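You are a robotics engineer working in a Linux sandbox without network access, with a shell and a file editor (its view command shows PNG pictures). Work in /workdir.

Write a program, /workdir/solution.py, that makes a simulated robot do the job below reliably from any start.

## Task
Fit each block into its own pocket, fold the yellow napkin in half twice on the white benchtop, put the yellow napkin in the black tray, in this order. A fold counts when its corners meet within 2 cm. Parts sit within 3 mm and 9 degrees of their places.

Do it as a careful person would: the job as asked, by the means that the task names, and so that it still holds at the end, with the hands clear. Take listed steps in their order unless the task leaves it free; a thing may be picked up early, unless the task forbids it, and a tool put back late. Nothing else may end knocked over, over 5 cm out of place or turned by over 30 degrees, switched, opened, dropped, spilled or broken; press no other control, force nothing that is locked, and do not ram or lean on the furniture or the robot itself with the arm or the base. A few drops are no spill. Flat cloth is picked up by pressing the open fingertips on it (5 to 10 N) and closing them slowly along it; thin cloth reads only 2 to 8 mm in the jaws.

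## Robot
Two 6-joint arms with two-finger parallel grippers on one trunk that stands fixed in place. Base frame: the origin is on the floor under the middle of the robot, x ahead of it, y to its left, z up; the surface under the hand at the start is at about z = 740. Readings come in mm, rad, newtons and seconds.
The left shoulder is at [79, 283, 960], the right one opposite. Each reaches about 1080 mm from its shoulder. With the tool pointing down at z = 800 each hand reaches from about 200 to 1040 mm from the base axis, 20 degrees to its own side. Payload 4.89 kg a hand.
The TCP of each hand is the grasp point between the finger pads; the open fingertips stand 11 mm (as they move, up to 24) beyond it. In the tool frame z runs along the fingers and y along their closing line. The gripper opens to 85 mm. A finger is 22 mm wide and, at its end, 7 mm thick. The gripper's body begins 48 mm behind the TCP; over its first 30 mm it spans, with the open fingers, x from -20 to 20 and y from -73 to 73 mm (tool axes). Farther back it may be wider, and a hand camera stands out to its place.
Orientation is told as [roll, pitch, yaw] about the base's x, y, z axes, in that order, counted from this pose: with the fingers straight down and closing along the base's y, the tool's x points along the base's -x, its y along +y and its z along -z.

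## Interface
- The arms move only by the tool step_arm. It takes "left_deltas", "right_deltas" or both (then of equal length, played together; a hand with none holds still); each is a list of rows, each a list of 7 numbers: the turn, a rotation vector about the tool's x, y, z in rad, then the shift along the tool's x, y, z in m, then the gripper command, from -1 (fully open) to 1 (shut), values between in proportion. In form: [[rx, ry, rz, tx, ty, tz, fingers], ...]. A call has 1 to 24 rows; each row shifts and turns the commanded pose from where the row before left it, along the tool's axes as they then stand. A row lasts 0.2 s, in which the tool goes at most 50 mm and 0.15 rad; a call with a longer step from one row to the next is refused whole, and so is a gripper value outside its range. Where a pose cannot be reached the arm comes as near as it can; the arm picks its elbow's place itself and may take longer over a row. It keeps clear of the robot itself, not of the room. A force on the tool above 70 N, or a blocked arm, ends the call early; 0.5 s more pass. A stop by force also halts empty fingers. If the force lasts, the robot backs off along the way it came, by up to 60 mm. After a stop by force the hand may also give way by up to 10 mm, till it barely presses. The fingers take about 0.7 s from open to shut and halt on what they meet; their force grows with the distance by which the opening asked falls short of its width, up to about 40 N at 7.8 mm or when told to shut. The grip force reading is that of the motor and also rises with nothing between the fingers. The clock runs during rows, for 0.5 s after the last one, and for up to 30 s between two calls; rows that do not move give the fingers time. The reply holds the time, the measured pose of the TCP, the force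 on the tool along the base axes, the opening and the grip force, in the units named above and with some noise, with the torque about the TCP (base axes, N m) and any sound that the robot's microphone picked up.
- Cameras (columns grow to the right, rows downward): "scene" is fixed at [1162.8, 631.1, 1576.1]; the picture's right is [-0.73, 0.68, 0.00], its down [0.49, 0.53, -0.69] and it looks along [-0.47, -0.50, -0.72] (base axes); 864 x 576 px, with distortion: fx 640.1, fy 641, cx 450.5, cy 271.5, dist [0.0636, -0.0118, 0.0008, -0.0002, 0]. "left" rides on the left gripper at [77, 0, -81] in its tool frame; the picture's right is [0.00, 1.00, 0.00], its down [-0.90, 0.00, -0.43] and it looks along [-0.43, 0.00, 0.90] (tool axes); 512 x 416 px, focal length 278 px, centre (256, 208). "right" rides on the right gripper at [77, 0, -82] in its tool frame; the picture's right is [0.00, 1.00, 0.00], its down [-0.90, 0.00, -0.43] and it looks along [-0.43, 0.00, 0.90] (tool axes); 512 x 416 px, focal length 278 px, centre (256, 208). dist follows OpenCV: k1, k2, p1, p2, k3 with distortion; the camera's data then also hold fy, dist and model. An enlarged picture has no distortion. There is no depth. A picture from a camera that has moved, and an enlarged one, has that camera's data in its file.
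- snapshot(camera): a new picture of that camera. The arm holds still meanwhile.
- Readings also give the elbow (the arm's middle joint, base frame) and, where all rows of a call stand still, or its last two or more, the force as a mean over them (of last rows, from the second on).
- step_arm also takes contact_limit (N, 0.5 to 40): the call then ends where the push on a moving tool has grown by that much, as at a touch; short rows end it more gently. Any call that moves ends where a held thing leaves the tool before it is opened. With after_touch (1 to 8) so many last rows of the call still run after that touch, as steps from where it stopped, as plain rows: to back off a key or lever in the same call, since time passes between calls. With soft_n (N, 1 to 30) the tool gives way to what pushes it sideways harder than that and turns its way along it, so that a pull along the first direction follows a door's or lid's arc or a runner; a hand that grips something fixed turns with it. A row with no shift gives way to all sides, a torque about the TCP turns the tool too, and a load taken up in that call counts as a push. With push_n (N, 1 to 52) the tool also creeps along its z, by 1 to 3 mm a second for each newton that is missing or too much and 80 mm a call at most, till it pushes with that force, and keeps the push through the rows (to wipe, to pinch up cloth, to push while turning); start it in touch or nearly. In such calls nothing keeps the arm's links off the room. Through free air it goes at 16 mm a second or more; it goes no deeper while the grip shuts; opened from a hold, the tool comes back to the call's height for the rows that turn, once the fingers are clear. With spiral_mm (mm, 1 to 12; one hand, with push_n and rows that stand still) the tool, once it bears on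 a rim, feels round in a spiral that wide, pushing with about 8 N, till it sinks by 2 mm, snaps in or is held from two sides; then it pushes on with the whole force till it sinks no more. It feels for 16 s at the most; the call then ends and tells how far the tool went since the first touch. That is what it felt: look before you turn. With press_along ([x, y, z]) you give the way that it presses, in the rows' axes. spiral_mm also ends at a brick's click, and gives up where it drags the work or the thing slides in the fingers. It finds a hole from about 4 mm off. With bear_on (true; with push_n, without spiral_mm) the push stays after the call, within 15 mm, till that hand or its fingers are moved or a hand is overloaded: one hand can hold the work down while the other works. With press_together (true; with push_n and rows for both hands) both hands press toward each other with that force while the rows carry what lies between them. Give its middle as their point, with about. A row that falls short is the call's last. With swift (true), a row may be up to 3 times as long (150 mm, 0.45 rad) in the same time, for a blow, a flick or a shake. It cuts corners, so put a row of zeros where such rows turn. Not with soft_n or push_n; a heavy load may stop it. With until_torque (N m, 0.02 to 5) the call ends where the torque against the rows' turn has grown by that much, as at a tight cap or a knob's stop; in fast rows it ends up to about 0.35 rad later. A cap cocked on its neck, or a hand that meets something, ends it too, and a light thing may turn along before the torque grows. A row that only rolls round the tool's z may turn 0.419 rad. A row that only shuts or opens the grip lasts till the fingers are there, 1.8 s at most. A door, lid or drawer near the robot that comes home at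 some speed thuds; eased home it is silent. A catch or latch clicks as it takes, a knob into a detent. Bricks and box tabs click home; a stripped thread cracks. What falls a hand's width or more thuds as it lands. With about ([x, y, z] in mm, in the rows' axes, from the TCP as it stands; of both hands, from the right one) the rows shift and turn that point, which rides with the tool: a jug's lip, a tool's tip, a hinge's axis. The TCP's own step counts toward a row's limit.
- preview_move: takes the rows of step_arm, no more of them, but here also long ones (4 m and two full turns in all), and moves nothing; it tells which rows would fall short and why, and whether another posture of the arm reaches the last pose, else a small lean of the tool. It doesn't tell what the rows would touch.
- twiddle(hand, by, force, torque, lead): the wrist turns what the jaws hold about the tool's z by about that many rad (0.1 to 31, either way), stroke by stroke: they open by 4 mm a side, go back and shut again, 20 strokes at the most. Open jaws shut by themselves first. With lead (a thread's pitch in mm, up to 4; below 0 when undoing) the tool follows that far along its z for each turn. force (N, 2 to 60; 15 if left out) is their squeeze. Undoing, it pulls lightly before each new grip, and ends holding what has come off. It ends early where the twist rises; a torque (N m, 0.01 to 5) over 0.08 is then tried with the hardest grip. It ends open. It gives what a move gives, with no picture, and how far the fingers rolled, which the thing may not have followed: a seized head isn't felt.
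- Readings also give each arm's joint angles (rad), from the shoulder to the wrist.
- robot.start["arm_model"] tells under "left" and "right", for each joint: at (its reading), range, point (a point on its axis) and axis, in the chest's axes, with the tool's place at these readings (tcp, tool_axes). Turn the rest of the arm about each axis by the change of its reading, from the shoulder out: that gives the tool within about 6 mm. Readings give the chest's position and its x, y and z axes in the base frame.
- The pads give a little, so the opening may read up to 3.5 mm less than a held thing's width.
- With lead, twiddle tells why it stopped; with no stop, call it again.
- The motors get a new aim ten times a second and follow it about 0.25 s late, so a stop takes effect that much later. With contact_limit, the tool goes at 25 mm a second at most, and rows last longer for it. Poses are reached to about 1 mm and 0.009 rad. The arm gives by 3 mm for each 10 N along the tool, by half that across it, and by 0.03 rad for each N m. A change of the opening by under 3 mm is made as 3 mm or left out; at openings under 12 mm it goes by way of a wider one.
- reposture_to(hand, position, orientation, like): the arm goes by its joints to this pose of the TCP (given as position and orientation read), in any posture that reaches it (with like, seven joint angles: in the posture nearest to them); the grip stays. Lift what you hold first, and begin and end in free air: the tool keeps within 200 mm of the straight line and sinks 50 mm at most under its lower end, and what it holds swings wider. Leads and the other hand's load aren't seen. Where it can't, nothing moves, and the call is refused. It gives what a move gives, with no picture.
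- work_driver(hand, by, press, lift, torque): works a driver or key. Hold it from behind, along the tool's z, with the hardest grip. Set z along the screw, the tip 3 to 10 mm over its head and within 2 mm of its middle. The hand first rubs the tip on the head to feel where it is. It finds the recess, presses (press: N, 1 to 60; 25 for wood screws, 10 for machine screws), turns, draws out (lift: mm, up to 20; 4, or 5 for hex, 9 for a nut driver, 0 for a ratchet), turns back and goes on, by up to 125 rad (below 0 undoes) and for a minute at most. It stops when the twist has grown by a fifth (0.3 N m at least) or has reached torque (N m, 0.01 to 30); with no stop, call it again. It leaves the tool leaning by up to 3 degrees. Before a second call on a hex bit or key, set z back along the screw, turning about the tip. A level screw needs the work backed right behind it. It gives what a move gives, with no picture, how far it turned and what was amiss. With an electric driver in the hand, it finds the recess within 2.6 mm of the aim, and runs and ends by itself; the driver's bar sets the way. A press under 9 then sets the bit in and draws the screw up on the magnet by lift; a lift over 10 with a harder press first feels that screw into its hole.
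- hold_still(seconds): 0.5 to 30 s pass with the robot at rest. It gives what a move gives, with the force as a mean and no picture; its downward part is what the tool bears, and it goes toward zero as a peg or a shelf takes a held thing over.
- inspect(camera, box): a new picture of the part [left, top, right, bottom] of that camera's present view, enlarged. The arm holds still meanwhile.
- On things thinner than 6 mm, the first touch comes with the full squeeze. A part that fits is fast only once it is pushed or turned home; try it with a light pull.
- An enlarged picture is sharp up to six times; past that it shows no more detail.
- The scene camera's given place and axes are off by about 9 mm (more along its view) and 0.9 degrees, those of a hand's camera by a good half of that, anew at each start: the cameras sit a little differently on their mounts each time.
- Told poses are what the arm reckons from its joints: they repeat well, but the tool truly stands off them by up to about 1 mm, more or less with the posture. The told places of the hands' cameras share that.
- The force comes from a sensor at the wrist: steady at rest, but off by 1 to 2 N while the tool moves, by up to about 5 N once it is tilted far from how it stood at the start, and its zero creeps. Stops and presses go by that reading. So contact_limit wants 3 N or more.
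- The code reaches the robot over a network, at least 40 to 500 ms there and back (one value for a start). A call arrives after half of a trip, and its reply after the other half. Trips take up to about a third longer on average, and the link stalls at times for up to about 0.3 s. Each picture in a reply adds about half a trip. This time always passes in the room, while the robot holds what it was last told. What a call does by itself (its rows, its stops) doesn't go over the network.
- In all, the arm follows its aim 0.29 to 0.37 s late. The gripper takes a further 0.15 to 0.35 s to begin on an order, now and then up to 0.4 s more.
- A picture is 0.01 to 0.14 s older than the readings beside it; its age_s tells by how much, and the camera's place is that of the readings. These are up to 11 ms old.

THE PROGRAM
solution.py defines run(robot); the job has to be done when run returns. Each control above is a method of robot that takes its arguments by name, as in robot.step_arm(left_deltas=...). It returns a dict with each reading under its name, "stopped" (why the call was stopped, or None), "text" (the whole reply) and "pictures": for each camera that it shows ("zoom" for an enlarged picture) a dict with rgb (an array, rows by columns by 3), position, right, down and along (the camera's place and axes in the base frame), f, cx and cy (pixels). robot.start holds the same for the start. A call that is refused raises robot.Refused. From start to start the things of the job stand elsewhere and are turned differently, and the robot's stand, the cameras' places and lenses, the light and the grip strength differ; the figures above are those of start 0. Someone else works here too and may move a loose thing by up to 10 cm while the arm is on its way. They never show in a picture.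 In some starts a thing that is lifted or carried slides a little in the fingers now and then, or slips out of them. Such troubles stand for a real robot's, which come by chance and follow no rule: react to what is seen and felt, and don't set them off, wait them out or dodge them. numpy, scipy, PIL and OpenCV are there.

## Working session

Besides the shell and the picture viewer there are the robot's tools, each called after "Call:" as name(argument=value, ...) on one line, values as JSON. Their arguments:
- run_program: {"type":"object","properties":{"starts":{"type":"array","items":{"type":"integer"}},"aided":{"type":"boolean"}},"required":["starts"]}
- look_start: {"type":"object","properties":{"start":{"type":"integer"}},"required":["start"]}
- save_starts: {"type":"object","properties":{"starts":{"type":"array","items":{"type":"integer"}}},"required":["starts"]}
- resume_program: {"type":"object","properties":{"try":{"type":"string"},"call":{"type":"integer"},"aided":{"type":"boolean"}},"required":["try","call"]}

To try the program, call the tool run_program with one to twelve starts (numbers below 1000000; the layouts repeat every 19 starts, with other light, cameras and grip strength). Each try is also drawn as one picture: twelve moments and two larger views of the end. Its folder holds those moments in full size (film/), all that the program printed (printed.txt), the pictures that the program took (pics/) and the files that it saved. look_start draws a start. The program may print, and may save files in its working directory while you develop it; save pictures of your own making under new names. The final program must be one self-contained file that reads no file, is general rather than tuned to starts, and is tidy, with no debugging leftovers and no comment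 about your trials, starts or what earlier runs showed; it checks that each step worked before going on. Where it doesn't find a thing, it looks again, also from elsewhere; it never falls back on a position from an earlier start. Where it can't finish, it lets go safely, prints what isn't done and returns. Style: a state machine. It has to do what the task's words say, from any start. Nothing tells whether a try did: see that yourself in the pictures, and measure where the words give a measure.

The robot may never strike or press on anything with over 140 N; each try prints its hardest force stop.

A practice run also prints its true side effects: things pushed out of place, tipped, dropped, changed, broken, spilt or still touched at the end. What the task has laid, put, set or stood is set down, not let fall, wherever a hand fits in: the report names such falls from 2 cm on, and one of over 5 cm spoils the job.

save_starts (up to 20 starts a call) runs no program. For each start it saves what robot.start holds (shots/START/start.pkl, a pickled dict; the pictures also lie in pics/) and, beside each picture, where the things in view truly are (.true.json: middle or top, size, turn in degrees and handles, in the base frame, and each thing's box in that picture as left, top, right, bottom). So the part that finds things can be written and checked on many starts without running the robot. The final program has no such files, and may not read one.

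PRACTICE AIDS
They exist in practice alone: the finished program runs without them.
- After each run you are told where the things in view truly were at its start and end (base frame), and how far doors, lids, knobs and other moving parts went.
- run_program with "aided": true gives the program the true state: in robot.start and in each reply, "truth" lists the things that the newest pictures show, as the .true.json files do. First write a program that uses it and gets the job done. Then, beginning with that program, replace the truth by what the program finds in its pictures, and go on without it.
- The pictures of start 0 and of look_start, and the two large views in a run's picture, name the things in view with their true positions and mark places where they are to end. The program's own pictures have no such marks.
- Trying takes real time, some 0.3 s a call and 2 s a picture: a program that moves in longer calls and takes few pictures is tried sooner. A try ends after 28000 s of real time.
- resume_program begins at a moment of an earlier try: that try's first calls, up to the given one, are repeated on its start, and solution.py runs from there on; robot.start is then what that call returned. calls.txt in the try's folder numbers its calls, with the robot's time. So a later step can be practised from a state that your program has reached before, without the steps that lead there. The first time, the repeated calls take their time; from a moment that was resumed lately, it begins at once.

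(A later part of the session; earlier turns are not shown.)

```bash
cd /workdir && wc -l src/*.py dev/hooks.py dev/tail.py && cat mk.sh && cat src/p9_job.py
```

```text
   505 src/p1_core.py
    78 src/p2_parts.py
   350 src/p3_sight.py
   103 src/p4_grips.py
   322 src/p5_napkin_sight.py
   214 src/p6_survey.py
   179 src/p7_blocks.py
   557 src/p8_napkin.py
   287 src/p9_job.py
   121 dev/hooks.py
     5 dev/tail.py
  2721 total
#!/bin/bash
cd /workdir; cat src/p*.py dev/hooks.py "$@" dev/tail.py > solution.py; python3 -m py_compile solution.py && python3 dev/smoke.py
# ---------------------------------------------------------------- the job

class State(Enum):
    SURVEY = auto()
    FIND_BLOCKS = auto()
    CHOOSE_BLOCK = auto()
    TAKE_BLOCK = auto()
    FIT_BLOCK = auto()
    STAGE_BLOCK = auto()
    LOOK_AT_NAPKIN = auto()
    MAKE_ROOM = auto()
    SHAKE_OUT = auto()
    SPREAD = auto()
    SMOOTH = auto()
    FOLD_ONCE = auto()
    CHECK_HALF = auto()
    TURN_HALF = auto()
    FOLD_TWICE = auto()
    CHECK_QUARTER = auto()
    SLIDE_TO_EDGE = auto()
    STOW = auto()
    CHECK_TRAY = auto()
    DONE = auto()


VISITS_ALLOWED = {State.SURVEY: 3, State.FIND_BLOCKS: 16, State.CHOOSE_BLOCK: 45, State.TAKE_BLOCK: 45,
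                  State.FIT_BLOCK: 25, State.STAGE_BLOCK: 12, State.LOOK_AT_NAPKIN: 160, State.MAKE_ROOM: 8,
                  State.SHAKE_OUT: 12, State.SPREAD: 45, State.SMOOTH: 90, State.FOLD_ONCE: 14, State.CHECK_HALF: 30,
                  State.TURN_HALF: 20, State.FOLD_TWICE: 20, State.CHECK_QUARTER: 30,
                  State.SLIDE_TO_EDGE: 12, State.STOW: 12, State.CHECK_TRAY: 12}
BLOCK_STATES = (State.FIND_BLOCKS, State.CHOOSE_BLOCK, State.TAKE_BLOCK, State.FIT_BLOCK, State.STAGE_BLOCK)
AFTER_TROUBLE = {State.SURVEY: State.SURVEY, State.CHECK_HALF: State.CHECK_HALF, State.TURN_HALF: State.CHECK_HALF,
                 State.FOLD_TWICE: State.CHECK_HALF,
                 State.CHECK_QUARTER: State.CHECK_QUARTER, State.SLIDE_TO_EDGE: State.CHECK_QUARTER, State.STOW: State.CHECK_QUARTER,
                 State.CHECK_TRAY: State.CHECK_TRAY, **dict.fromkeys(BLOCK_STATES, State.FIND_BLOCKS)}


class Job:
    """The state machine. Each state's method gives the next state, or raises Trouble."""

    def __init__(self, robot):
        self.rig = Rig(robot)
        self.scene = Scene(self.rig)
        self.block_hand = BlockHand(self.rig, self.scene)
        self.napkin_hands = NapkinHands(self.rig, self.scene)
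        self.random = np.random.default_rng(0)
        self.napkin_hint = self.sheet = self.hems_way = self.pleat = self.pickup = None
        self.tray_shift = 0.0
        self.poor_spreads = 0
        self.tugs, self.flap_ways = [], []
        self.stowed = False
        self.visits = dict.fromkeys(State, 0)

    def run(self, state=State.SURVEY):
        while state is not State.DONE:
            self.visits[state] += 1
            if self.visits[state] > VISITS_ALLOWED[state]:
                break
            try:
                state = getattr(self, state.name.lower())()
            except Trouble as trouble:
                print(f"{state.name}: {trouble}")
                self.free_hands()
                state = AFTER_TROUBLE.get(state, State.LOOK_AT_NAPKIN)
        self.free_hands(for_good=True)
        self.report(state)

    def report(self, state):
        undone = [f"the {shape.name} block is not in its pocket" for shape in SHAPES if shape not in self.scene.seated]
        if not self.stowed:
            undone.append("the napkin is not in the tray, folded twice")
        print(f"Gave up at {state.name}: {'; '.join(undone)}." if undone else "Done.")

    def free_hands(self, for_good=False):
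        """Set down whatever is held, and lift the hands clear."""
        hand = self.block_hand
        try:
            if hand.hold is not None and hand.arm.opening > 8:
                hand.set_aside()
            hand.hold = None
            self.napkin_hands.put_down()
            if for_good:
                for arm in self.rig.arms:
                    self.rig.park(arm)
        except Trouble as trouble:
            print(f"letting go: {trouble}")

    def survey(self):
        scene = self.scene
        self.rig.park(self.rig.right)
        scene.find_board()
        scene.calibrate()
        scene.find_front()
        scene.find_napkin()
        if scene.tray is None:
            scene.find_tray()
        return State.FIND_BLOCKS

    def find_blocks(self):
        scene = self.scene
        self.rig.left.order = FULL_OPENING
        scene.loose = {}
        scene.check_pockets()
        if len(scene.seated) == len(SHAPES):
            return State.DONE if self.stowed else State.LOOK_AT_NAPKIN
        scene.find_blocks()
        return State.CHOOSE_BLOCK

    def choose_block(self):
        if not self.scene.loose:
            return State.FIND_BLOCKS
        self.block_hand.plan()
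        return State.TAKE_BLOCK

    def take_block(self):
        hand = self.block_hand
        if hand.take():
            return State.FIT_BLOCK if hand.for_pocket else State.STAGE_BLOCK
        self.scene.refind(hand.shape)
        return State.CHOOSE_BLOCK if hand.shape in self.scene.loose else State.FIND_BLOCKS

    def fit_block(self):
        hand = self.block_hand
        if not hand.fit():
            raise Trouble(f"the {hand.shape.name} block will not go into its pocket")
        return State.CHOOSE_BLOCK if hand.check_seated() else State.FIND_BLOCKS

    def stage_block(self):
        self.block_hand.set_down(self.block_hand.grip.goal)
        return State.CHOOSE_BLOCK

    def see_napkin(self, layers=1):
        self.rig.left.order = FULL_OPENING
        self.rig.park(self.rig.right)
        hint, self.napkin_hint = self.napkin_hint, None
        self.sheet = Sheet(self.scene.find_napkin(hint, layers))
        return self.sheet

    def look_at_napkin(self):
        sheet = self.see_napkin()
        if self.napkin_hands.lane()[1] < 8 and not self.tray_shift:
            return State.MAKE_ROOM
        if sheet.nearly_flat() or self.tugs and sheet.cloth.area > 0.66 * NAPKIN_SIDE ** 2:
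            return State.SMOOTH
        self.poor_spreads = self.poor_spreads + 1 if sheet.cloth.area < 0.6 * NAPKIN_SIDE ** 2 else 0
        return State.SHAKE_OUT if self.poor_spreads > 4 else State.SPREAD

    def make_room(self):
        self.tray_shift = -min(42.0, 2 * (16 - self.napkin_hands.lane()[1]))
        self.napkin_hands.shift_tray(self.tray_shift)
        return State.LOOK_AT_NAPKIN

    def shake_out(self):
        cloth, hands = self.scene.napkin, self.napkin_hands
        spots = sorted(pinch_spots(cloth, self.scene.front), key=lambda spot: -spot.cornered - spot.worth - self.random.random())
        inner = [spot.place + 10 * unit(cloth.middle - spot.place) for spot in spots]
        if self.hems_way is not None:
            inner.sort(key=lambda place: -place @ (self.hems_way - left_of(self.hems_way)))
        self.napkin_hint, self.poor_spreads, self.hems_way, self.tugs = hands.lane()[0], 0, None, []
        hands.shake_out(inner + [cloth.middle])
        return State.LOOK_AT_NAPKIN

    def spread(self):
        scene, hands = self.scene, self.napkin_hands
        doubt = min(4 + 2 * self.visits[State.SPREAD], 25)
        plan = hands.plan_spread(spreading_pairs(scene.napkin, scene.front, hands.let_go_at.values(), self.random, doubt))
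        if plan is None:
            return State.SHAKE_OUT
        self.napkin_hint, self.hems_way, self.tugs, self.flap_ways = hands.lane()[0], None, [], []
        hands.spread(*plan)
        self.pleat = np.mean(list(hands.let_go_at.values()), 0)
        return State.LOOK_AT_NAPKIN

    def smooth(self):
        """Draw out the pleats that the spreading has left, and then square the weave. A flap doesn't yield to that: it takes a new spreading."""
        hands, pleat = self.napkin_hands, self.sheet.middle if self.pleat is None else self.pleat
        edges, diagonals = self.sheet.slacks()
        for last in self.tugs[-1:]:
            same = min(edges + diagonals, key=lambda slack: length(slack.ends.mean(0) - last.ends.mean(0)) - 200 * abs(slack.way @ last.way))
            if last.amount > 14 and same.amount > 0.8 * last.amount:
                self.flap_ways.append(last.way)
        edge, diagonal = (max(slacks, key=lambda slack: slack.amount) for slacks in (edges, diagonals))
        due = [slack for slack in edges if slack.amount >= 8 + len(self.tugs)]
        if not due and diagonal.amount < 4 + len(self.tugs) / 2:
            return State.FOLD_ONCE
        due = [slack for slack in due or [diagonal] if all(abs(slack.way @ way) < 0.9 for way in self.flap_ways)]
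        if not due or len(self.tugs) >= 8:
            return State.FOLD_ONCE if edge.amount < 16 and diagonal.amount < 9 else State.SPREAD
        slack = max(due, key=lambda slack: slack.amount)
        by = min(slack.amount + 6, 105)
        self.tugs.append(slack)
        plan = hands.plan_tug(sorted(slack.ends, key=lambda end: -length(end - pleat)), by)
        if not plan:
            return State.SPREAD
        hands.tug(*plan, by)
        return State.LOOK_AT_NAPKIN

    def fold_once(self):
        sheet, hands, plans = self.sheet, self.napkin_hands, []
        for side, on_top in product(range(4), (True, False)):
            weave = sheet.open_from(side)
            if weave:
                ends = sheet.fold_ends(weave)
                grasp = hands.plan_fold(*(ends[::-1] if on_top else ends))
                if grasp:
                    cost = grasp.cost + 0.2 * abs(wrap(grasp.line - ACROSS)) + 0.05 * weave.lacks[:, int(not on_top)].max()
                    plans.append((cost, grasp))
        if not plans:
            return State.SPREAD
        self.napkin_hint, self.hems_way = hands.halving_stations(0)[-1].middle - (NAPKIN_SIDE / 5, 0), towards(np.pi)
        hands.fold(min(plans, key=lambda plan: plan[0])[1])
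        return State.CHECK_HALF

    def see_folded(self, layers):
        """See the folded napkin; gives the side at which its hems lie on each other."""
        side = self.see_napkin(layers).side_facing(self.hems_way)
        self.hems_way = self.sheet.outward(side)
        return side

    def check_half(self):
        hems = self.see_folded(2)
        patience = self.visits[State.FOLD_ONCE] // 3
        neat = self.sheet.measures(HALF_LENGTH, HALF_LENGTH / 2 - 2, (11 + patience, 7 + patience), hems) and self.sheet.misfit < 11
        return State.TURN_HALF if neat and self.sheet.mismatch(hems) < 11 + 2 * patience else State.SPREAD

    def bring_to_edge(self, outward, depth, corners=(False,)):
        """Slide the folded napkin till the edge that now faces some way overhangs the bench's front."""
        sheet, hands = self.sheet, self.napkin_hands
        self.rig.park(self.rig.left)
        self.pickup = hands.plan_pickup(sheet.middle[1], depth, corners)
        edge, outward = sheet.end(outward)
        angle, inset = wrap(-heading(-outward)), depth / 2
        self.napkin_hint, self.hems_way = self.pickup.place + (inset, 0), turn(angle)[:2, :2] @ self.hems_way
        swings = depth > NAPKIN_SIDE / 2 and abs(angle) > 0.3
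        hands.slide(edge - inset * outward, angle, self.napkin_hint, hands.turning_place(sheet.middle) if swings else None)

    def turn_half(self):
        self.bring_to_edge(left_of(self.hems_way), HALF_LENGTH)
        return State.FOLD_TWICE

    def fold_twice(self):
        hems = self.see_folded(2)
        if not self.sheet.measures(HALF_LENGTH, HALF_LENGTH / 2, 20, hems):
            return State.SPREAD
        far, way = self.sheet.end((1, 0))
        if abs(far[0] - HALF_LENGTH - self.pickup.place[0]) > 6 or abs(way[1]) > 0.12:
            return State.TURN_HALF
        self.rig.park(self.rig.left)
        self.napkin_hint = self.sheet.middle
        self.napkin_hands.fold_over(self.sheet, self.pickup)
        return State.CHECK_QUARTER

    def check_quarter(self):
        self.see_folded(4)
        patience = self.visits[State.FOLD_ONCE] // 3
        neat = self.sheet.measures(HALF_LENGTH / 2 - 2, HALF_LENGTH / 2 - 2, 11 + patience) and self.sheet.misfit < 11 + patience
        return State.SLIDE_TO_EDGE if neat else State.SHAKE_OUT

    def slide_to_edge(self):
        if self.tray_shift:
            self.rig.park(self.rig.left)
            self.napkin_hands.shift_tray(-self.tray_shift)
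            self.tray_shift = 0.0
        self.bring_to_edge(self.hems_way, HALF_LENGTH / 2, (False, True))
        return State.STOW

    def stow(self):
        self.see_folded(4)
        edge, outward = self.sheet.end(self.hems_way)
        if abs(edge[0] - self.pickup.place[0]) > 8 or abs(outward[1]) > 0.15:
            return State.SLIDE_TO_EDGE
        if self.pickup.at_corner:
            edge = self.sheet.cloth.rim(edge - 12 * outward, -left_of(outward))
        self.rig.park(self.rig.left)
        self.napkin_hands.stow(edge, self.pickup)
        self.napkin_hint = self.scene.tray.p[:2]
        return State.CHECK_TRAY

    def check_tray(self):
        cloth = self.see_napkin(4).cloth
        beyond = outside_by(TRAY_OUTLINE, self.scene.tray.local(at_height(cloth.outline, BENCH_Z))[:, :2]).max()
        self.stowed = beyond < 5 and self.sheet.measures(HALF_LENGTH / 2, HALF_LENGTH / 2, 18, skew=0.2)
        return State.FIND_BLOCKS if self.stowed else State.SHAKE_OUT


def run(robot):
    Job(robot).run()
```

```bash
cd /workdir && cat src/p8_napkin.py
```

```text
# ---------------------------------------------------------------- handling the napkin

SPREAD_OPENING = 38.0
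FOLD_OPENING = 50.0
SLIDE_OPENING = 76.0
PINCH_INSET = 18.0
HEM_INSET = 36.0
PINCH_FORCE = 7.0
FOLD_FORCE = 12.0
OVERHANG = 27.0
EDGE_PITCHES = (0.85, 0.75, 0.62, 0.5, 0.42)
GRIP_DEPTH = 24.0
LAYING_PITCH = 0.6
HALF_LENGTH = 334.0
FINGER_HALF = 11.0
FRONT_MARGIN = 22.0
ACROSS = -np.pi / 2
AWAY, TOWARD = 1, -1
FOLD_LEANS = (0.0, 0.15, 0.3, 0.4)
ANY_LEAN = (0.0, 0.2, -0.2, 0.38, -0.38, 0.52, -0.55)

Spot = namedtuple("Spot", "index place cornered worth")
Pair = namedtuple("Pair", "merit first second whole")
Hold = namedtuple("Hold", "yaw pitch")
Station = namedtuple("Station", "middle line span height tilt", defaults=(0.0,))
Grasp = namedtuple("Grasp", "cost places line holds opening")
Pickup = namedtuple("Pickup", "place axes at_corner")


def tips_at(place, height, yaw, pitch, opening=0.0):
    """The pose with the fingertips' lower edge at a height over a place on the bench."""
    tip = at_height(place, BENCH_Z + height + FINGER_HALF * abs(np.sin(pitch)))
    return tool_pose(tip, yaw, pitch).backed(tip_reach(opening))


def pitched(way, pitch, twist=0.0):
    """The axes of a hand that points down and along a way, with one finger over the other unless it is twisted."""
    return turn(heading(way), -pitch) @ turn(np.pi / 2 + twist) @ FINGERS_DOWN


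def lower_pad_at(place, axes, opening):
    """The pose of a pitched hand with the end of its lower pad at a place."""
    return Frame(place + np.sign(axes[2, 1]) * axes[:, 1] * opening / 2, axes).backed(tip_reach(opening))


def station_at(left, right, height=0.0):
    return Station((left + right)[:2] / 2, heading(right - left), float(length((right - left)[:2])), height)


def lift_to(here, start):
    """Stations that lift cloth straight up and take it to the one from which it is laid down."""
    height, turning = min(start.height, 215), wrap(start.line - here.line)
    return [Station(here.middle + (start.middle - here.middle) * t, here.line + turning * t, here.span,
                    height + (start.height - height) * min(1, 2 * t)) for t in (0, 0.25, 0.5, 0.75, 1)]


def tip_of(arm):
    return arm.pose.backed(-tip_reach(arm.opening)).p


def pinch_spots(cloth, front):
    """Places just inside the outline that are worth a pinch: the ends of hems and other points that stick out."""
    outline, count = cloth.outline, len(cloth.outline)
    inner = cloth.plan.places[cloth.depth >= PINCH_INSET]
    marks = [(int(length(outline - hem.points[end]).argmin()), cornered, 1.0)
             for hem in cloth.hems for end, cornered in zip((0, -1), hem.cornered)]
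    bend = cloth.bends(10)
    peaks = np.flatnonzero((bend > 0.55) & (bend == ndimage.maximum_filter1d(bend, 15, mode="wrap")))
    marks += [(int(k), False, 0.5) for k in peaks]
    marks += [(k, False, -0.5) for k in range(0, count, 6)]
    spots = []
    for index, cornered, worth in sorted(marks, key=lambda mark: (-mark[1], -mark[2])):
        if all(min((index - s.index) % count, (s.index - index) % count) > 8 for s in spots):
            spots.append(Spot(index, inner[length(inner - outline[index]).argmin()], cornered, worth))
    return [spot for spot in spots if spot.place[0] > front + 16]


def spreading_pairs(cloth, front, rumpled, random, doubt):
    """Pairs of places to take the napkin by, with their merits: best are those far apart along one hem,
    and away from the rumpled places at which it was last held. The cloth lies to the left of the line from the first place to the second."""
    count = len(cloth.outline)
    on_hem = np.zeros(count, bool)
    for hem in cloth.hems:
        on_hem[length(cloth.outline[:, None] - hem.points).argmin(0)] = True
    spots, pairs = pinch_spots(cloth, front), []
    luck = {spot.index: doubt * random.standard_normal() - 60 * any(length(spot.place - place) < 60 for place in rumpled)
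            for spot in spots}
    for a in spots:
        for b in spots:
            arc = np.arange(a.index, a.index + (b.index - a.index) % count) % count
            chord = length(cloth.outline[a.index] - cloth.outline[b.index])
            if length(a.place - b.place) > 95 and len(arc) * OUTLINE_STEP < 1.35 * NAPKIN_SIDE:
                straight = chord / (len(arc) * OUTLINE_STEP)
                merit = min(chord, NAPKIN_SIDE) * (0.3 + 0.7 * on_hem[arc].mean()) * straight ** 1.5
                merit += 25 * (a.worth + b.worth) + 35 * (a.cornered + b.cornered) - 3 * max(0, chord - NAPKIN_SIDE - 5)
                whole = chord > 0.85 * NAPKIN_SIDE and straight > 0.9 and on_hem[arc].mean() > 0.5
                pairs.append(Pair(merit + luck[a.index] + luck[b.index], a.place, b.place, whole))
    return pairs


class NapkinHands:
    """The hands at work on the napkin. A station tells where they are: the middle between their
    fingertips, the heading of the line from the left one to the right one, their distance and height,
    and their tilt about that line."""

    def __init__(self, rig, scene):
        self.rig, self.scene = rig, scene
        self.holds = {}
        self.let_go_at = {}

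    # Planning

    def room_at(self, places, half):
        """The room between the things on the bench and a rectangle of cloth at each of some places."""
        return (np.abs(places[:, None] - self.scene.obstacles()[:, :2]) - half).max(2).min(1)

    def lane(self):
        """The middle of the clearest square of bench at its front edge, and the room round a napkin there."""
        x = self.scene.front + FRONT_MARGIN + NAPKIN_SIDE / 2
        places = np.array([(x, y) for y in np.arange(-300, 120, 2.0)])
        room = self.room_at(places, NAPKIN_SIDE / 2)
        best = (np.minimum(room, 30) - 0.04 * np.abs(places[:, 1])).argmax()
        return places[best], room[best]

    def turning_place(self, near):
        """A place at which the halved napkin has room to be turned round on the bench."""
        radius, front = np.hypot(NAPKIN_SIDE / 2, NAPKIN_SIDE / 4), self.scene.front
        places = np.array([(front + x, y) for x in (160, 170, 180, 190) for y in np.arange(-300, 160, 4.0)])
        room = length(places[:, None] - self.scene.obstacles()[:, :2]).min(1) - radius
        return places[(np.minimum(room, 6) + 0.3 * places[:, 0] - 0.02 * np.abs(places[:, 1] - near[1])).argmax()]

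    def poses(self, station, holds=None, leaning=True):
        poses = {}
        along = towards(station.line)
        for arm, hold in (holds or self.holds).items():
            place = station.middle - arm.side * along * station.span / 2
            pose = tips_at(place, station.height, station.line + hold.yaw, hold.pitch)
            tip = pose.backed(-tip_reach(0)).p
            pose = Frame(tip, spin(station.tilt * at_height(along, 0))) @ pose.shifted(-tip)
            poses[arm] = arm.leaning_out(pose, tip) if leaning else pose
        return poses

    def hold_options(self, arm, place, line, stations, opening, swings, leans):
        """The holds that a hand can take at a place and keep through some stations, with their costs and
        poses. A swing turns the closing line from square to the hands' line; a lean tips the hand outward."""
        obstacles = self.scene.obstacles()
        options = []
        for swing, flip, lean in product(swings, (0, 1), leans):
            hold = Hold(((arm is self.rig.right) + flip) * np.pi + swing, lean if flip else -lean)
            pose = tips_at(place, 0, line + hold.yaw, hold.pitch, opening)
            if not arm.reaches(pose, pose.raised(70)) or hand_room(pose.raised(5), opening, obstacles, True) < 4:
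                continue
            later = [self.poses(station, {arm: hold})[arm] for station in stations]
            wound = [arm.angles(p)[0] - arm.angles(pose)[0] - wrap(s.line - line) for p, s in zip(later, stations)]
            if arm.reaches(*later) and np.abs(wound).max() < 1.5 and hand_room(later[-1].raised(5), 25, obstacles) > 2:
                strain = length(rotvec_of(later[-1].R.T @ self.poses(stations[-1], {arm: hold}, False)[arm].R))
                cost = abs(lean - leans[0]) + 0.6 * abs(swing) + 0.1 * flip + 3 * strain
                options.append((cost, hold, [pose] + later))
        return options

    def plan_grasp(self, places, stations, opening, swings, leans):
        """The easiest way for the two hands to pinch two places and go through some stations, or None."""
        left, right = self.rig.arms
        line = heading(places[right] - places[left])
        if abs(wrap(line - ACROSS)) > 2.0:
            return None
        if stations[0].height > 100:
            stations = lift_to(station_at(places[left], places[right]), stations[0])[:3] + stations
        options = [self.hold_options(arm, places[arm], line, stations, opening, swings, leans) for arm in (left, right)]
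        pairs = sorted(((a[0] + b[0] + 0.2 * (a[1].pitch != b[1].pitch), a, b) for a, b in product(*options)),
                       key=lambda pair: pair[0])
        for cost, a, b in pairs[:400]:
            if all(self.rig.arm_gap({left: p, right: q}) > 14 for p, q in zip(a[2], b[2])):
                return Grasp(cost, places, line, {left: a[1], right: b[1]}, opening)
        return None

    def trail(self, end, drop, way, run_up=105):
        """Stations that lay hanging cloth down behind the hands. Going away from the robot they draw it
        up over the bench's front edge, so that its lower hem cannot tuck under; coming toward the robot
        they have a run-up for that."""
        front, x = self.scene.front, end.middle[0]
        if way == AWAY:
            path = [(front - 45, drop + 45, 0), (front - 45, drop - 45, 0),
                    (front + 0.2 * drop, 0.85 * (drop - 45), 0.3), (front + 0.6 * drop, 0.4 * drop, 0.7)]
        else:
            path = [(x + drop + run_up - 50, drop + 45, 0), (x + drop + run_up - 50, drop + 10, 0), (x + drop - 60, drop - 60, 0)]
        path += [(x - way * 45, 40, 1), (x - way * 12, end.height + 10, 1)] if end.height < 30 else []
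        path += [(x, end.height, 1)]
        return [end._replace(middle=np.array([x, end.middle[1]]), height=height, tilt=end.tilt * share) for x, height, share in path]

    # Taking hold and letting go

    def together(self):
        """The holding hands, in groups that can press in one call."""
        return [[arm for arm, hold in self.holds.items() if hold.pitch == pitch]
                for pitch in {hold.pitch for hold in self.holds.values()}]

    def touch_down(self, poses):
        """Lower the fingertips on to the cloth."""
        for _ in range(3):
            touched = self.rig.move({arm: [pose.raised(-8)] for arm, pose in poses.items()}, step=5, contact_limit=4)
            height = max(arm.pose.p[2] - pose.p[2] for arm, pose in poses.items())
            if height < 12 or max(arm.force[2] for arm in poses) > 3:
                break
        if not touched or height > 18:
            raise Trouble(f"the fingertips came to rest {height:.0f} mm over the bench")

    def approach(self, grasp):
        """Bring the hands over the places of a grasp; gives their poses on the bench."""
        rig = self.rig
        poses = {arm: tips_at(grasp.places[arm], 0, grasp.line + hold.yaw, hold.pitch, grasp.opening)
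                 for arm, hold in grasp.holds.items()}
        for arm in poses:
            arm.order = grasp.opening
        if len(poses) == 2:
            rig.travel_both({arm: pose.raised(70) for arm, pose in poses.items()})
        else:
            rig.travel(*next((arm, pose.raised(70)) for arm, pose in poses.items()))
        rig.go({arm: [pose.raised(35)] for arm, pose in poses.items()}, step=20, rest=2)
        self.holds = dict(grasp.holds)
        return poses

    def press(self, poses, force):
        """Press the fingertips on the cloth, and roll each hand till its two fingers bear alike. Gives the options that keep the press."""
        free = {arm: arm.torque[0] for arm in poses}
        self.touch_down(poses)
        options = dict(push_n=force, press_along=straight_down(next(iter(poses.values()))))
        self.rig.play({arm: [arm.still()] * 3 for arm in poses}, **options)
        rolls = dict.fromkeys(poses, 0.0)
        for _ in range(8):
            rows = {}
            for arm in poses:
                bias = (arm.torque[0] - free[arm]) / (force * (arm.opening + 7) / 2000)
                rolls[arm] = 0.008 * bias + (rolls[arm] if bias * np.sign(rolls[arm]) > 0.8 else 0) if abs(bias) > 0.35 else 0
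                tip = Frame(tip_of(arm), spin(rolls[arm] * arm.pose.R[:, 0]))
                rows[arm] = [arm.row(arm.pose, tip @ arm.pose.shifted(-tip.p)), arm.still(), arm.still()]
            if not any(rolls.values()):
                break
            self.rig.play(rows, **options)
        return options

    def close_along(self, arms, pressing):
        """Shut the fingers slowly while they press, going on where a finger's sticking and slipping ends the call."""
        for _ in range(4):
            rows = {arm: [] for arm in arms}
            for order, arm in product((*np.arange(max(arm.opening for arm in arms) - 1, 12.4, -6.25), 0, 0), arms):
                arm.order = min(order, arm.opening)
                rows[arm].append(arm.still())
            if not self.rig.play(rows, **pressing):
                break

    def pinch(self, grasp, force):
        """Press the open fingertips on the cloth and close them slowly along it."""
        poses = self.approach(grasp)
        for arms in self.together():
            self.close_along(arms, self.press({arm: poses[arm] for arm in arms}, force))
        self.check_held()

    def under_edge(self, edge, axes):
        """The opening with which a pitched hand goes under an edge that overhangs the bench and raises it, and the places of its lower pad."""
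        ahead, way = axes[:, 2], unit(at_height(axes[:, 2], 0))
        under = at_height(edge, BENCH_Z - 10) - 5 * way + 22 * ahead
        run = min(OVERHANG, (self.scene.front - 2 - edge[0]) / max(way[0], 0.01))
        opening = min(FULL_OPENING, (24 - 23 * ahead[2]) / (ahead @ way))
        return opening, [under - 30 * ahead + 90 * UP, under - 55 * ahead, under, at_height(edge, BENCH_Z + 10) + run * way]

    def can_take_edge(self, arm, edge, axes):
        arm.order, places = self.under_edge(edge, axes)
        return self.rig.allows(arm, self.rig.crossing(arm, lower_pad_at(places[0], axes, arm.order))
                               + [lower_pad_at(place, axes, arm.order) for place in places[1:]])

    def take_edge(self, arm, edge, axes):
        """Take an overhanging edge by its faces."""
        arm.order, places = self.under_edge(edge, axes)
        poses = [lower_pad_at(place, axes, arm.order) for place in places]
        self.rig.travel(arm, poses[0])
        self.holds[arm] = Hold(0.0, poses[0].lean)
        self.rig.go({arm: poses[1:]}, step=(20, 10, 6), rest=1)
        orders = (*np.linspace(arm.order, 13, int(arm.order / 8)), 0)
< truncated lines 280-302 >
....0):
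        """Draw the hands away from the cloth, by a shift and back along their fingers, and lift them."""
        clear = {arm: arm.pose.backed(back).shifted(shift) for arm in self.holds}
        paths = {arm: [pose, pose.raised(100 - shift[2])] for arm, pose in clear.items()}
        self.let_go_at = {arm: tip_of(arm)[:2] for arm in self.holds}
        self.holds = {}
        if self.rig.move(paths, step=(10, 35)):
            self.rig.go(paths, step=(10, 35))

    # Carrying

    def station(self):
        a, b = (tip_of(arm) for arm in self.rig.arms)
        return station_at(a, b, (a[2] + b[2]) / 2 - BENCH_Z)

    def paths(self, stations):
        poses = [self.poses(station) for station in stations]
        return {arm: [pose[arm] for pose in poses] for arm in self.holds}

    def carry(self, stations, step=20):
        self.rig.go(self.paths(stations), step)
        self.check_held()

    def hang(self, here, start):
        stations = lift_to(here, start)
        self.carry([here._replace(height=max(here.height, 0) + 20), stations[0]], step=(10, 20))
        self.carry(stations[1:], step=25)

    def draw_taut(self, station, most):
        """Move the hands apart, to some distance at the most, till the cloth between them pulls; gives their distance."""
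        def pull():
            return (self.rig.left.force - self.rig.right.force)[:2] @ towards(station.line) / 2

        slack = pull()
        for _ in range(3):
            stopped = self.rig.move(self.paths([station._replace(span=most)]), 5, contact_limit=3.5)
            self.check_held()
            if not stopped or pull() - slack > 1.0:
                break
        return self.station().span

    # The steps

    def plan_spread(self, pairs):
        """The best grasp for spreading, its stations, the way in which they trail the cloth, and the most
        cloth that can be between the hands. A whole hem should trail on the side on which the napkin lay, or else it ends up curled over."""
        left, right = self.rig.arms
        lane, _ = self.lane()
        choices = []
        for pair, way, kept in product(pairs, (AWAY, TOWARD), (True, False)):
            ends = np.array([pair.first, pair.second])
            inset = HEM_INSET if pair.whole and kept else PINCH_INSET
            along = unit(pair.second - pair.first)
            ends += (inset - PINCH_INSET) * left_of(along) + 5 * np.array([along, -along])
            places = dict(zip((right, left) if (way == AWAY) == kept else (left, right), ends))
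            merit = pair.merit + 20 * (way == AWAY) + kept * (60 if pair.whole else 10)
            choices += [(merit - cost, places, inset, way, run_up, pair.whole) for cost, run_up in ((0, 105), (25, 40))[:1 + (way == TOWARD)]]
        for _, places, inset, way, run_up, whole in sorted(choices, key=lambda choice: -choice[0])[:300]:
            end = Station(lane + (way * (NAPKIN_SIDE / 2 - inset - 9) - 9, 0), ACROSS, NAPKIN_SIDE - 2 * PINCH_INSET, inset + 10)
            stations = self.trail(end, NAPKIN_SIDE - inset, way, run_up)
            narrow = max(length(places[left] - places[right]), 170)
            checked = [stations[0]._replace(span=narrow), stations[0], end._replace(span=narrow), end._replace(height=5)]
            grasp = self.plan_grasp(places, checked, SPREAD_OPENING, (0, 0.4, -0.4, 0.8, -0.8), ANY_LEAN)
            if grasp:
                return grasp, stations, way, NAPKIN_SIDE + (-32 if whole else 10)
        return None

    def spread(self, grasp, stations, way, most):
        """Take the napkin by two places, draw it taut between them, and trail it on to the bench."""
        self.pinch(grasp, PINCH_FORCE)
        here = self.station()
        over_bench = stations[0]._replace(middle=np.maximum(stations[0].middle, (self.scene.front + 90, -np.inf)))
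        self.hang(here._replace(span=here.span - 10), over_bench)
        span = min(self.draw_taut(over_bench, most) - 8, stations[0].span + 4)
        stations = [station._replace(span=span) for station in stations]
        self.carry(stations)
        self.lay_hem(stations[-1], way)

    def plan_tug(self, ends, by):
        """A grasp with which one hand holds the cloth down at one of two places while the other draws
        the other place away from it, the last one if there is room; and that other hand. Or None."""
        plans = []
        for backward, puller, reach in product((0, 1), self.rig.arms, (1.0, 0.6)):
            anchor, place = ends[::-1] if backward else ends
            way = unit(place - anchor)
            end = place + by * way
            cramped = min(end[0] - self.scene.front, self.room_at(end[None], 0)[0]) < 20
            places = {puller: place, self.rig.other(puller): place + max(reach * length(place - anchor), 150) * -way}
            left, right = (places[arm] + (arm is puller) * by * way for arm in self.rig.arms)
            grasp = self.plan_grasp(places, [station_at(left, right, 99), station_at(left, right)], 0.0, (0, 0.8, -0.8, 1.57, -1.57), ANY_LEAN)
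            if grasp:
                plans.append((grasp.cost + abs(grasp.holds[puller].pitch) + 3 * (1 - reach) + 2 * backward + 5 * cramped, grasp, puller))
        return min(plans, key=lambda plan: plan[0])[1:] if plans else None

    def tug(self, grasp, puller, by):
        """Smooth the cloth between the two hands' shut fingers."""
        rig, holder = self.rig, self.rig.other(puller)
        way = at_height(unit(grasp.places[puller] - grasp.places[holder]), 0)
        poses = self.approach(grasp)
        self.touch_down(poses)
        rig.play({holder: [holder.still()] * 3}, push_n=14, bear_on=True, press_along=straight_down(holder.pose))
        count = int(by / 6) + 2
        rows = [puller.still()] * 3 + [puller.row(puller.pose, puller.pose.shifted(way * by / count))] * count
        rig.play({puller: rows + [puller.still()]}, push_n=9, press_along=straight_down(puller.pose))
        self.withdraw(25 * UP)

    def halving_stations(self, span):
        """Stations that lay the hanging halves down with their hems near the bench's front edge."""
        drop = (NAPKIN_SIDE - FOLD_OPENING) / 2 + 5
        end = np.array([self.scene.front + FRONT_MARGIN + 12 + drop, self.lane()[0][1]])
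        return self.trail(Station(end, ACROSS, span, 12, -0.45), drop, AWAY)

    def plan_fold(self, first, second):
        """A grasp at the two ends of the first fold, for the left and the right hand, or None."""
        stations = self.halving_stations(length(first - second))
        return self.plan_grasp(dict(zip(self.rig.arms, (first, second))), [stations[0], stations[-1]], FOLD_OPENING, (0,), FOLD_LEANS)

    def fold(self, grasp):
        """Lift the napkin by the line of the fold so that its halves hang together, and trail it down."""
        self.pinch(grasp, FOLD_FORCE)
        here = self.station()
        start = self.halving_stations(here.span)[0]
        self.hang(here, start)
        self.carry(self.halving_stations(self.draw_taut(start, NAPKIN_SIDE - 22) - 4), step=15)
        self.rig.set_fingers({arm: 22 for arm in self.holds})
        self.withdraw(np.array([FOLD_OPENING / 2, 0, 6]))

    def slide(self, place, angle, goal, turning_at=None):
        """Press on the folded napkin at a place and slide it to a goal, turning it by an angle on the way or at a certain place."""
        arm, stops = self.rig.right, [(*place, 0), (*goal, angle)]
        if turning_at is not None:
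            stops[1:1] = [(*turning_at, 0), (*turning_at, angle)]
        grasp = Grasp(0.0, {arm: place}, np.copysign(np.pi / 2, angle) - angle, {arm: Hold(0.0, 0.0)}, SLIDE_OPENING)
        pressing = self.press(self.approach(grasp), 9)
        poses = [arm.pose]
        for a, b in zip(np.array(stops), np.array(stops[1:])):
            count = int(max(length((b - a)[:2]) / 8, abs((b - a)[2]) / 0.09)) + 2
            poses += [Frame(arm.pose.p + at_height(step[:2] - place, 0), turn(1.03 * step[2]) @ arm.pose.R) for step in np.linspace(a, b, count)[1:]]
        self.rig.play({arm: [arm.row(a, b) for a, b in zip(poses, poses[1:])] + [arm.still()]}, **pressing)
        self.withdraw(20 * UP)

    def plan_pickup(self, y, depth, corners=(False,)):
        """Where and how the right hand can take the edge of a folded napkin of some depth once it overhangs the bench:
        from the robot's side, or, if the robot's stand leaves no room for that, along the edge at its corner."""
        x = self.scene.front - OVERHANG
        middles = np.array([(x + depth / 2, y + aside) for aside in (0, 40, -40, 80, 120)])
        roomy = middles[self.room_at(middles, (depth / 2 + 40, NAPKIN_SIDE / 4)) > 15]
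        for at_corner, pitch, (_, y), twist in product(corners, EDGE_PITCHES, roomy, (0, np.pi)):
            axes = pitched(towards(ACROSS * at_corner), pitch, twist)
            if self.can_take_edge(self.rig.right, np.array([x + 12 * at_corner, y + NAPKIN_SIDE / 4 * at_corner]), axes):
                return Pickup(np.array([x, y]), axes, at_corner)
        raise Trouble("the right hand cannot get under the folded napkin's edge")

    def fold_over(self, sheet, pickup):
        """Take the halved napkin's overhanging end by its faces, draw the napkin back till its far end is within reach, and lay one end on the other."""
        rig, arm = self.rig, self.rig.right
        (near, outward), (far, way) = sheet.end((-1, 0)), sheet.end((1, 0))
        along = unit(far - near)
        self.take_edge(arm, far - HALF_LENGTH * along, turn(heading(-outward)) @ pickup.axes)
        self.check_held(least=1.0)
        pitch = arm.pose.lean

        def pose_at(way, run, height, lean):
            end = Frame(at_height(far, BENCH_Z), turn(heading(way)))
            return end @ Frame((run, 0, height), turn(0, pitch - lean) @ pickup.axes).backed(tip_reach(0))

        back = next((back for back in (0, 30, 60, 90, 110)
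                     if arm.reaches(pose_at(along, -GRIP_DEPTH - back, 20, -LAYING_PITCH).backed(30), margin=10)), 130)
        rig.go({arm: [pose_at(along, -305 - 0.3 * back, 55, min(pitch, 0.7)), pose_at(along, -258 - back, 107, min(pitch, 0.5))]}, step=10, rest=1)
        far, way = self.scene.find_napkin_end(far - back * along, along)
        self.check_held(least=1.0)
        arc = [(-215, 130, 0.25), (-168, 135, 0), (-105, 110, -0.4 * LAYING_PITCH), (-55, 60, -0.8 * LAYING_PITCH), (-GRIP_DEPTH, 20, -LAYING_PITCH)]
        rig.go({arm: [pose_at(way, *point) for point in arc]}, step=10, rest=1)
        self.let_edge_go(arm)

    def stow(self, place, pickup):
        """Take all layers of the folded napkin by their faces, let it hang, and trail it down in the tray."""
        rig, arm = self.rig, self.rig.right
        self.take_edge(arm, place, pickup.axes)
        self.check_held(least=2.0)
        slant = ACROSS / 2 * pickup.at_corner
        half, pitch = NAPKIN_SIDE / 4 / np.cos(slant), arm.pose.lean

        def pose_at(origin, run, height, lean):
            return origin @ Frame((run, 0, height), turn(0, pitch - lean) @ turn(-slant) @ pickup.axes).backed(tip_reach(0))

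        here = Frame(at_height(tip_of(arm), BENCH_Z), turn(slant))
        rig.go({arm: [pose_at(here, 12, 80, min(pitch, 0.6)), pose_at(here, 60, 2 * half + 35, 0.3)]}, step=12)
        path = [(half + 15, 2 * half + 35, 0.3), (half + 5, 2 * half - 10, 0.3), (0.45 * half, 1.45 * half, 0.45),
                (60 - half, 55, 0.6), (27 - half, 20, 0.6)]
        for quarters in (0, 1, -1, 2):
            poses = [pose_at(self.scene.tray @ Frame((0, 0, 0), turn(slant + quarters * np.pi / 2)), *point) for point in path]
            if rig.allows(arm, poses + [poses[-1].backed(30)]):
                rig.go({arm: poses[:2]}, step=20, rest=2)
                self.check_held(least=2.0)
                rig.go({arm: poses[2:]}, step=10, rest=1)
                self.let_edge_go(arm)
                return
        raise Trouble("the right hand cannot lay the napkin in the tray")

    def shift_tray(self, by):
        """Draw the tray sideways with the shut fingers against the inside of its wall."""
        rig, arm, tray = self.rig, self.rig.right, self.scene.tray
        side = np.sign(by)
        start = tips_at(tray.p[:2] + (0, side * (TRAY_HALF - 32)), TRAY_FLOOR + 8, 0, 0)
        arm.order = 0
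        rig.travel(arm, start.raised(45))
        if rig.move({arm: [start]}, step=5, contact_limit=5):
            rig.go({arm: [arm.pose.raised(60)]})
            raise Trouble("the fingers met something over the tray")
        end = start.shifted((0, by + side * 19, 0))
        rig.go({arm: [end, end.shifted((0, -side * 10, 0)), end.shifted((0, -side * 10, 110))]}, step=(5, 10, 35))
        self.scene.tray = tray.shifted((0, by, 0))

    def lone_trail(self, arm):
        """Stations along a diagonal of the lane for cloth that hangs from one hand."""
        middle, half = self.lane()[0], np.array([130.0, arm.side * 130.0])
        return [Station(middle + share * half, ACROSS, 0, height) for share, height in ((1, 470), (1, 430), (-0.6, 70), (-0.9, 40))]

    def lay_from_one_hand(self, arm):
        """Let the napkin hang from one hand, and trail it on to the bench."""
        stations, tip = self.lone_trail(arm), tip_of(arm)
        self.carry([Station(tip[:2], ACROSS, 0, max(260, tip[2] - BENCH_Z))] + stations, step=25)
        self.lay_hem(stations[-1], TOWARD)

    def shake_out(self, places):
        """Lift the napkin by the first of some places that a hand can pinch, so that it falls open."""
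        for place, arm in product(places, self.rig.arms[::-1]):
            stations = self.lone_trail(arm)[::3]
            options = self.hold_options(arm, place, ACROSS, stations, SPREAD_OPENING, (0, 0.8, -0.8, 1.57), ANY_LEAN[:5])
            if options:
                cost, hold, _ = min(options, key=lambda option: option[0])
                self.rig.park(self.rig.other(arm))
                self.pinch(Grasp(cost, {arm: place}, ACROSS, {arm: hold}, SPREAD_OPENING), PINCH_FORCE)
                self.lay_from_one_hand(arm)
                return
        raise Trouble("no place of the napkin can be pinched")

    def put_down(self):
        """Set down whatever cloth the hands still hold, and lift them."""
        rig = self.rig
        holding = [arm for arm in self.holds if 0.2 < arm.opening < 14]
        if holding and tip_of(holding[0])[2] > BENCH_Z + 60:
            arm, other = holding[0], rig.other(holding[0])
            if other in self.holds:
                rig.set_fingers({other: SPREAD_OPENING})
                rig.go({other: [other.pose.raised(40).shifted((0, other.side * 80, 0))]})
                rig.park(other)
            yaw, pitch, _ = tool_angles(arm.pose)
            self.holds = {arm: Hold(yaw - ACROSS, pitch)}
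            self.lay_from_one_hand(arm)
        elif self.holds:
            rig.set_fingers({arm: max(arm.opening, SPREAD_OPENING) for arm in self.holds})
            self.withdraw(0 * UP, back=35)
```

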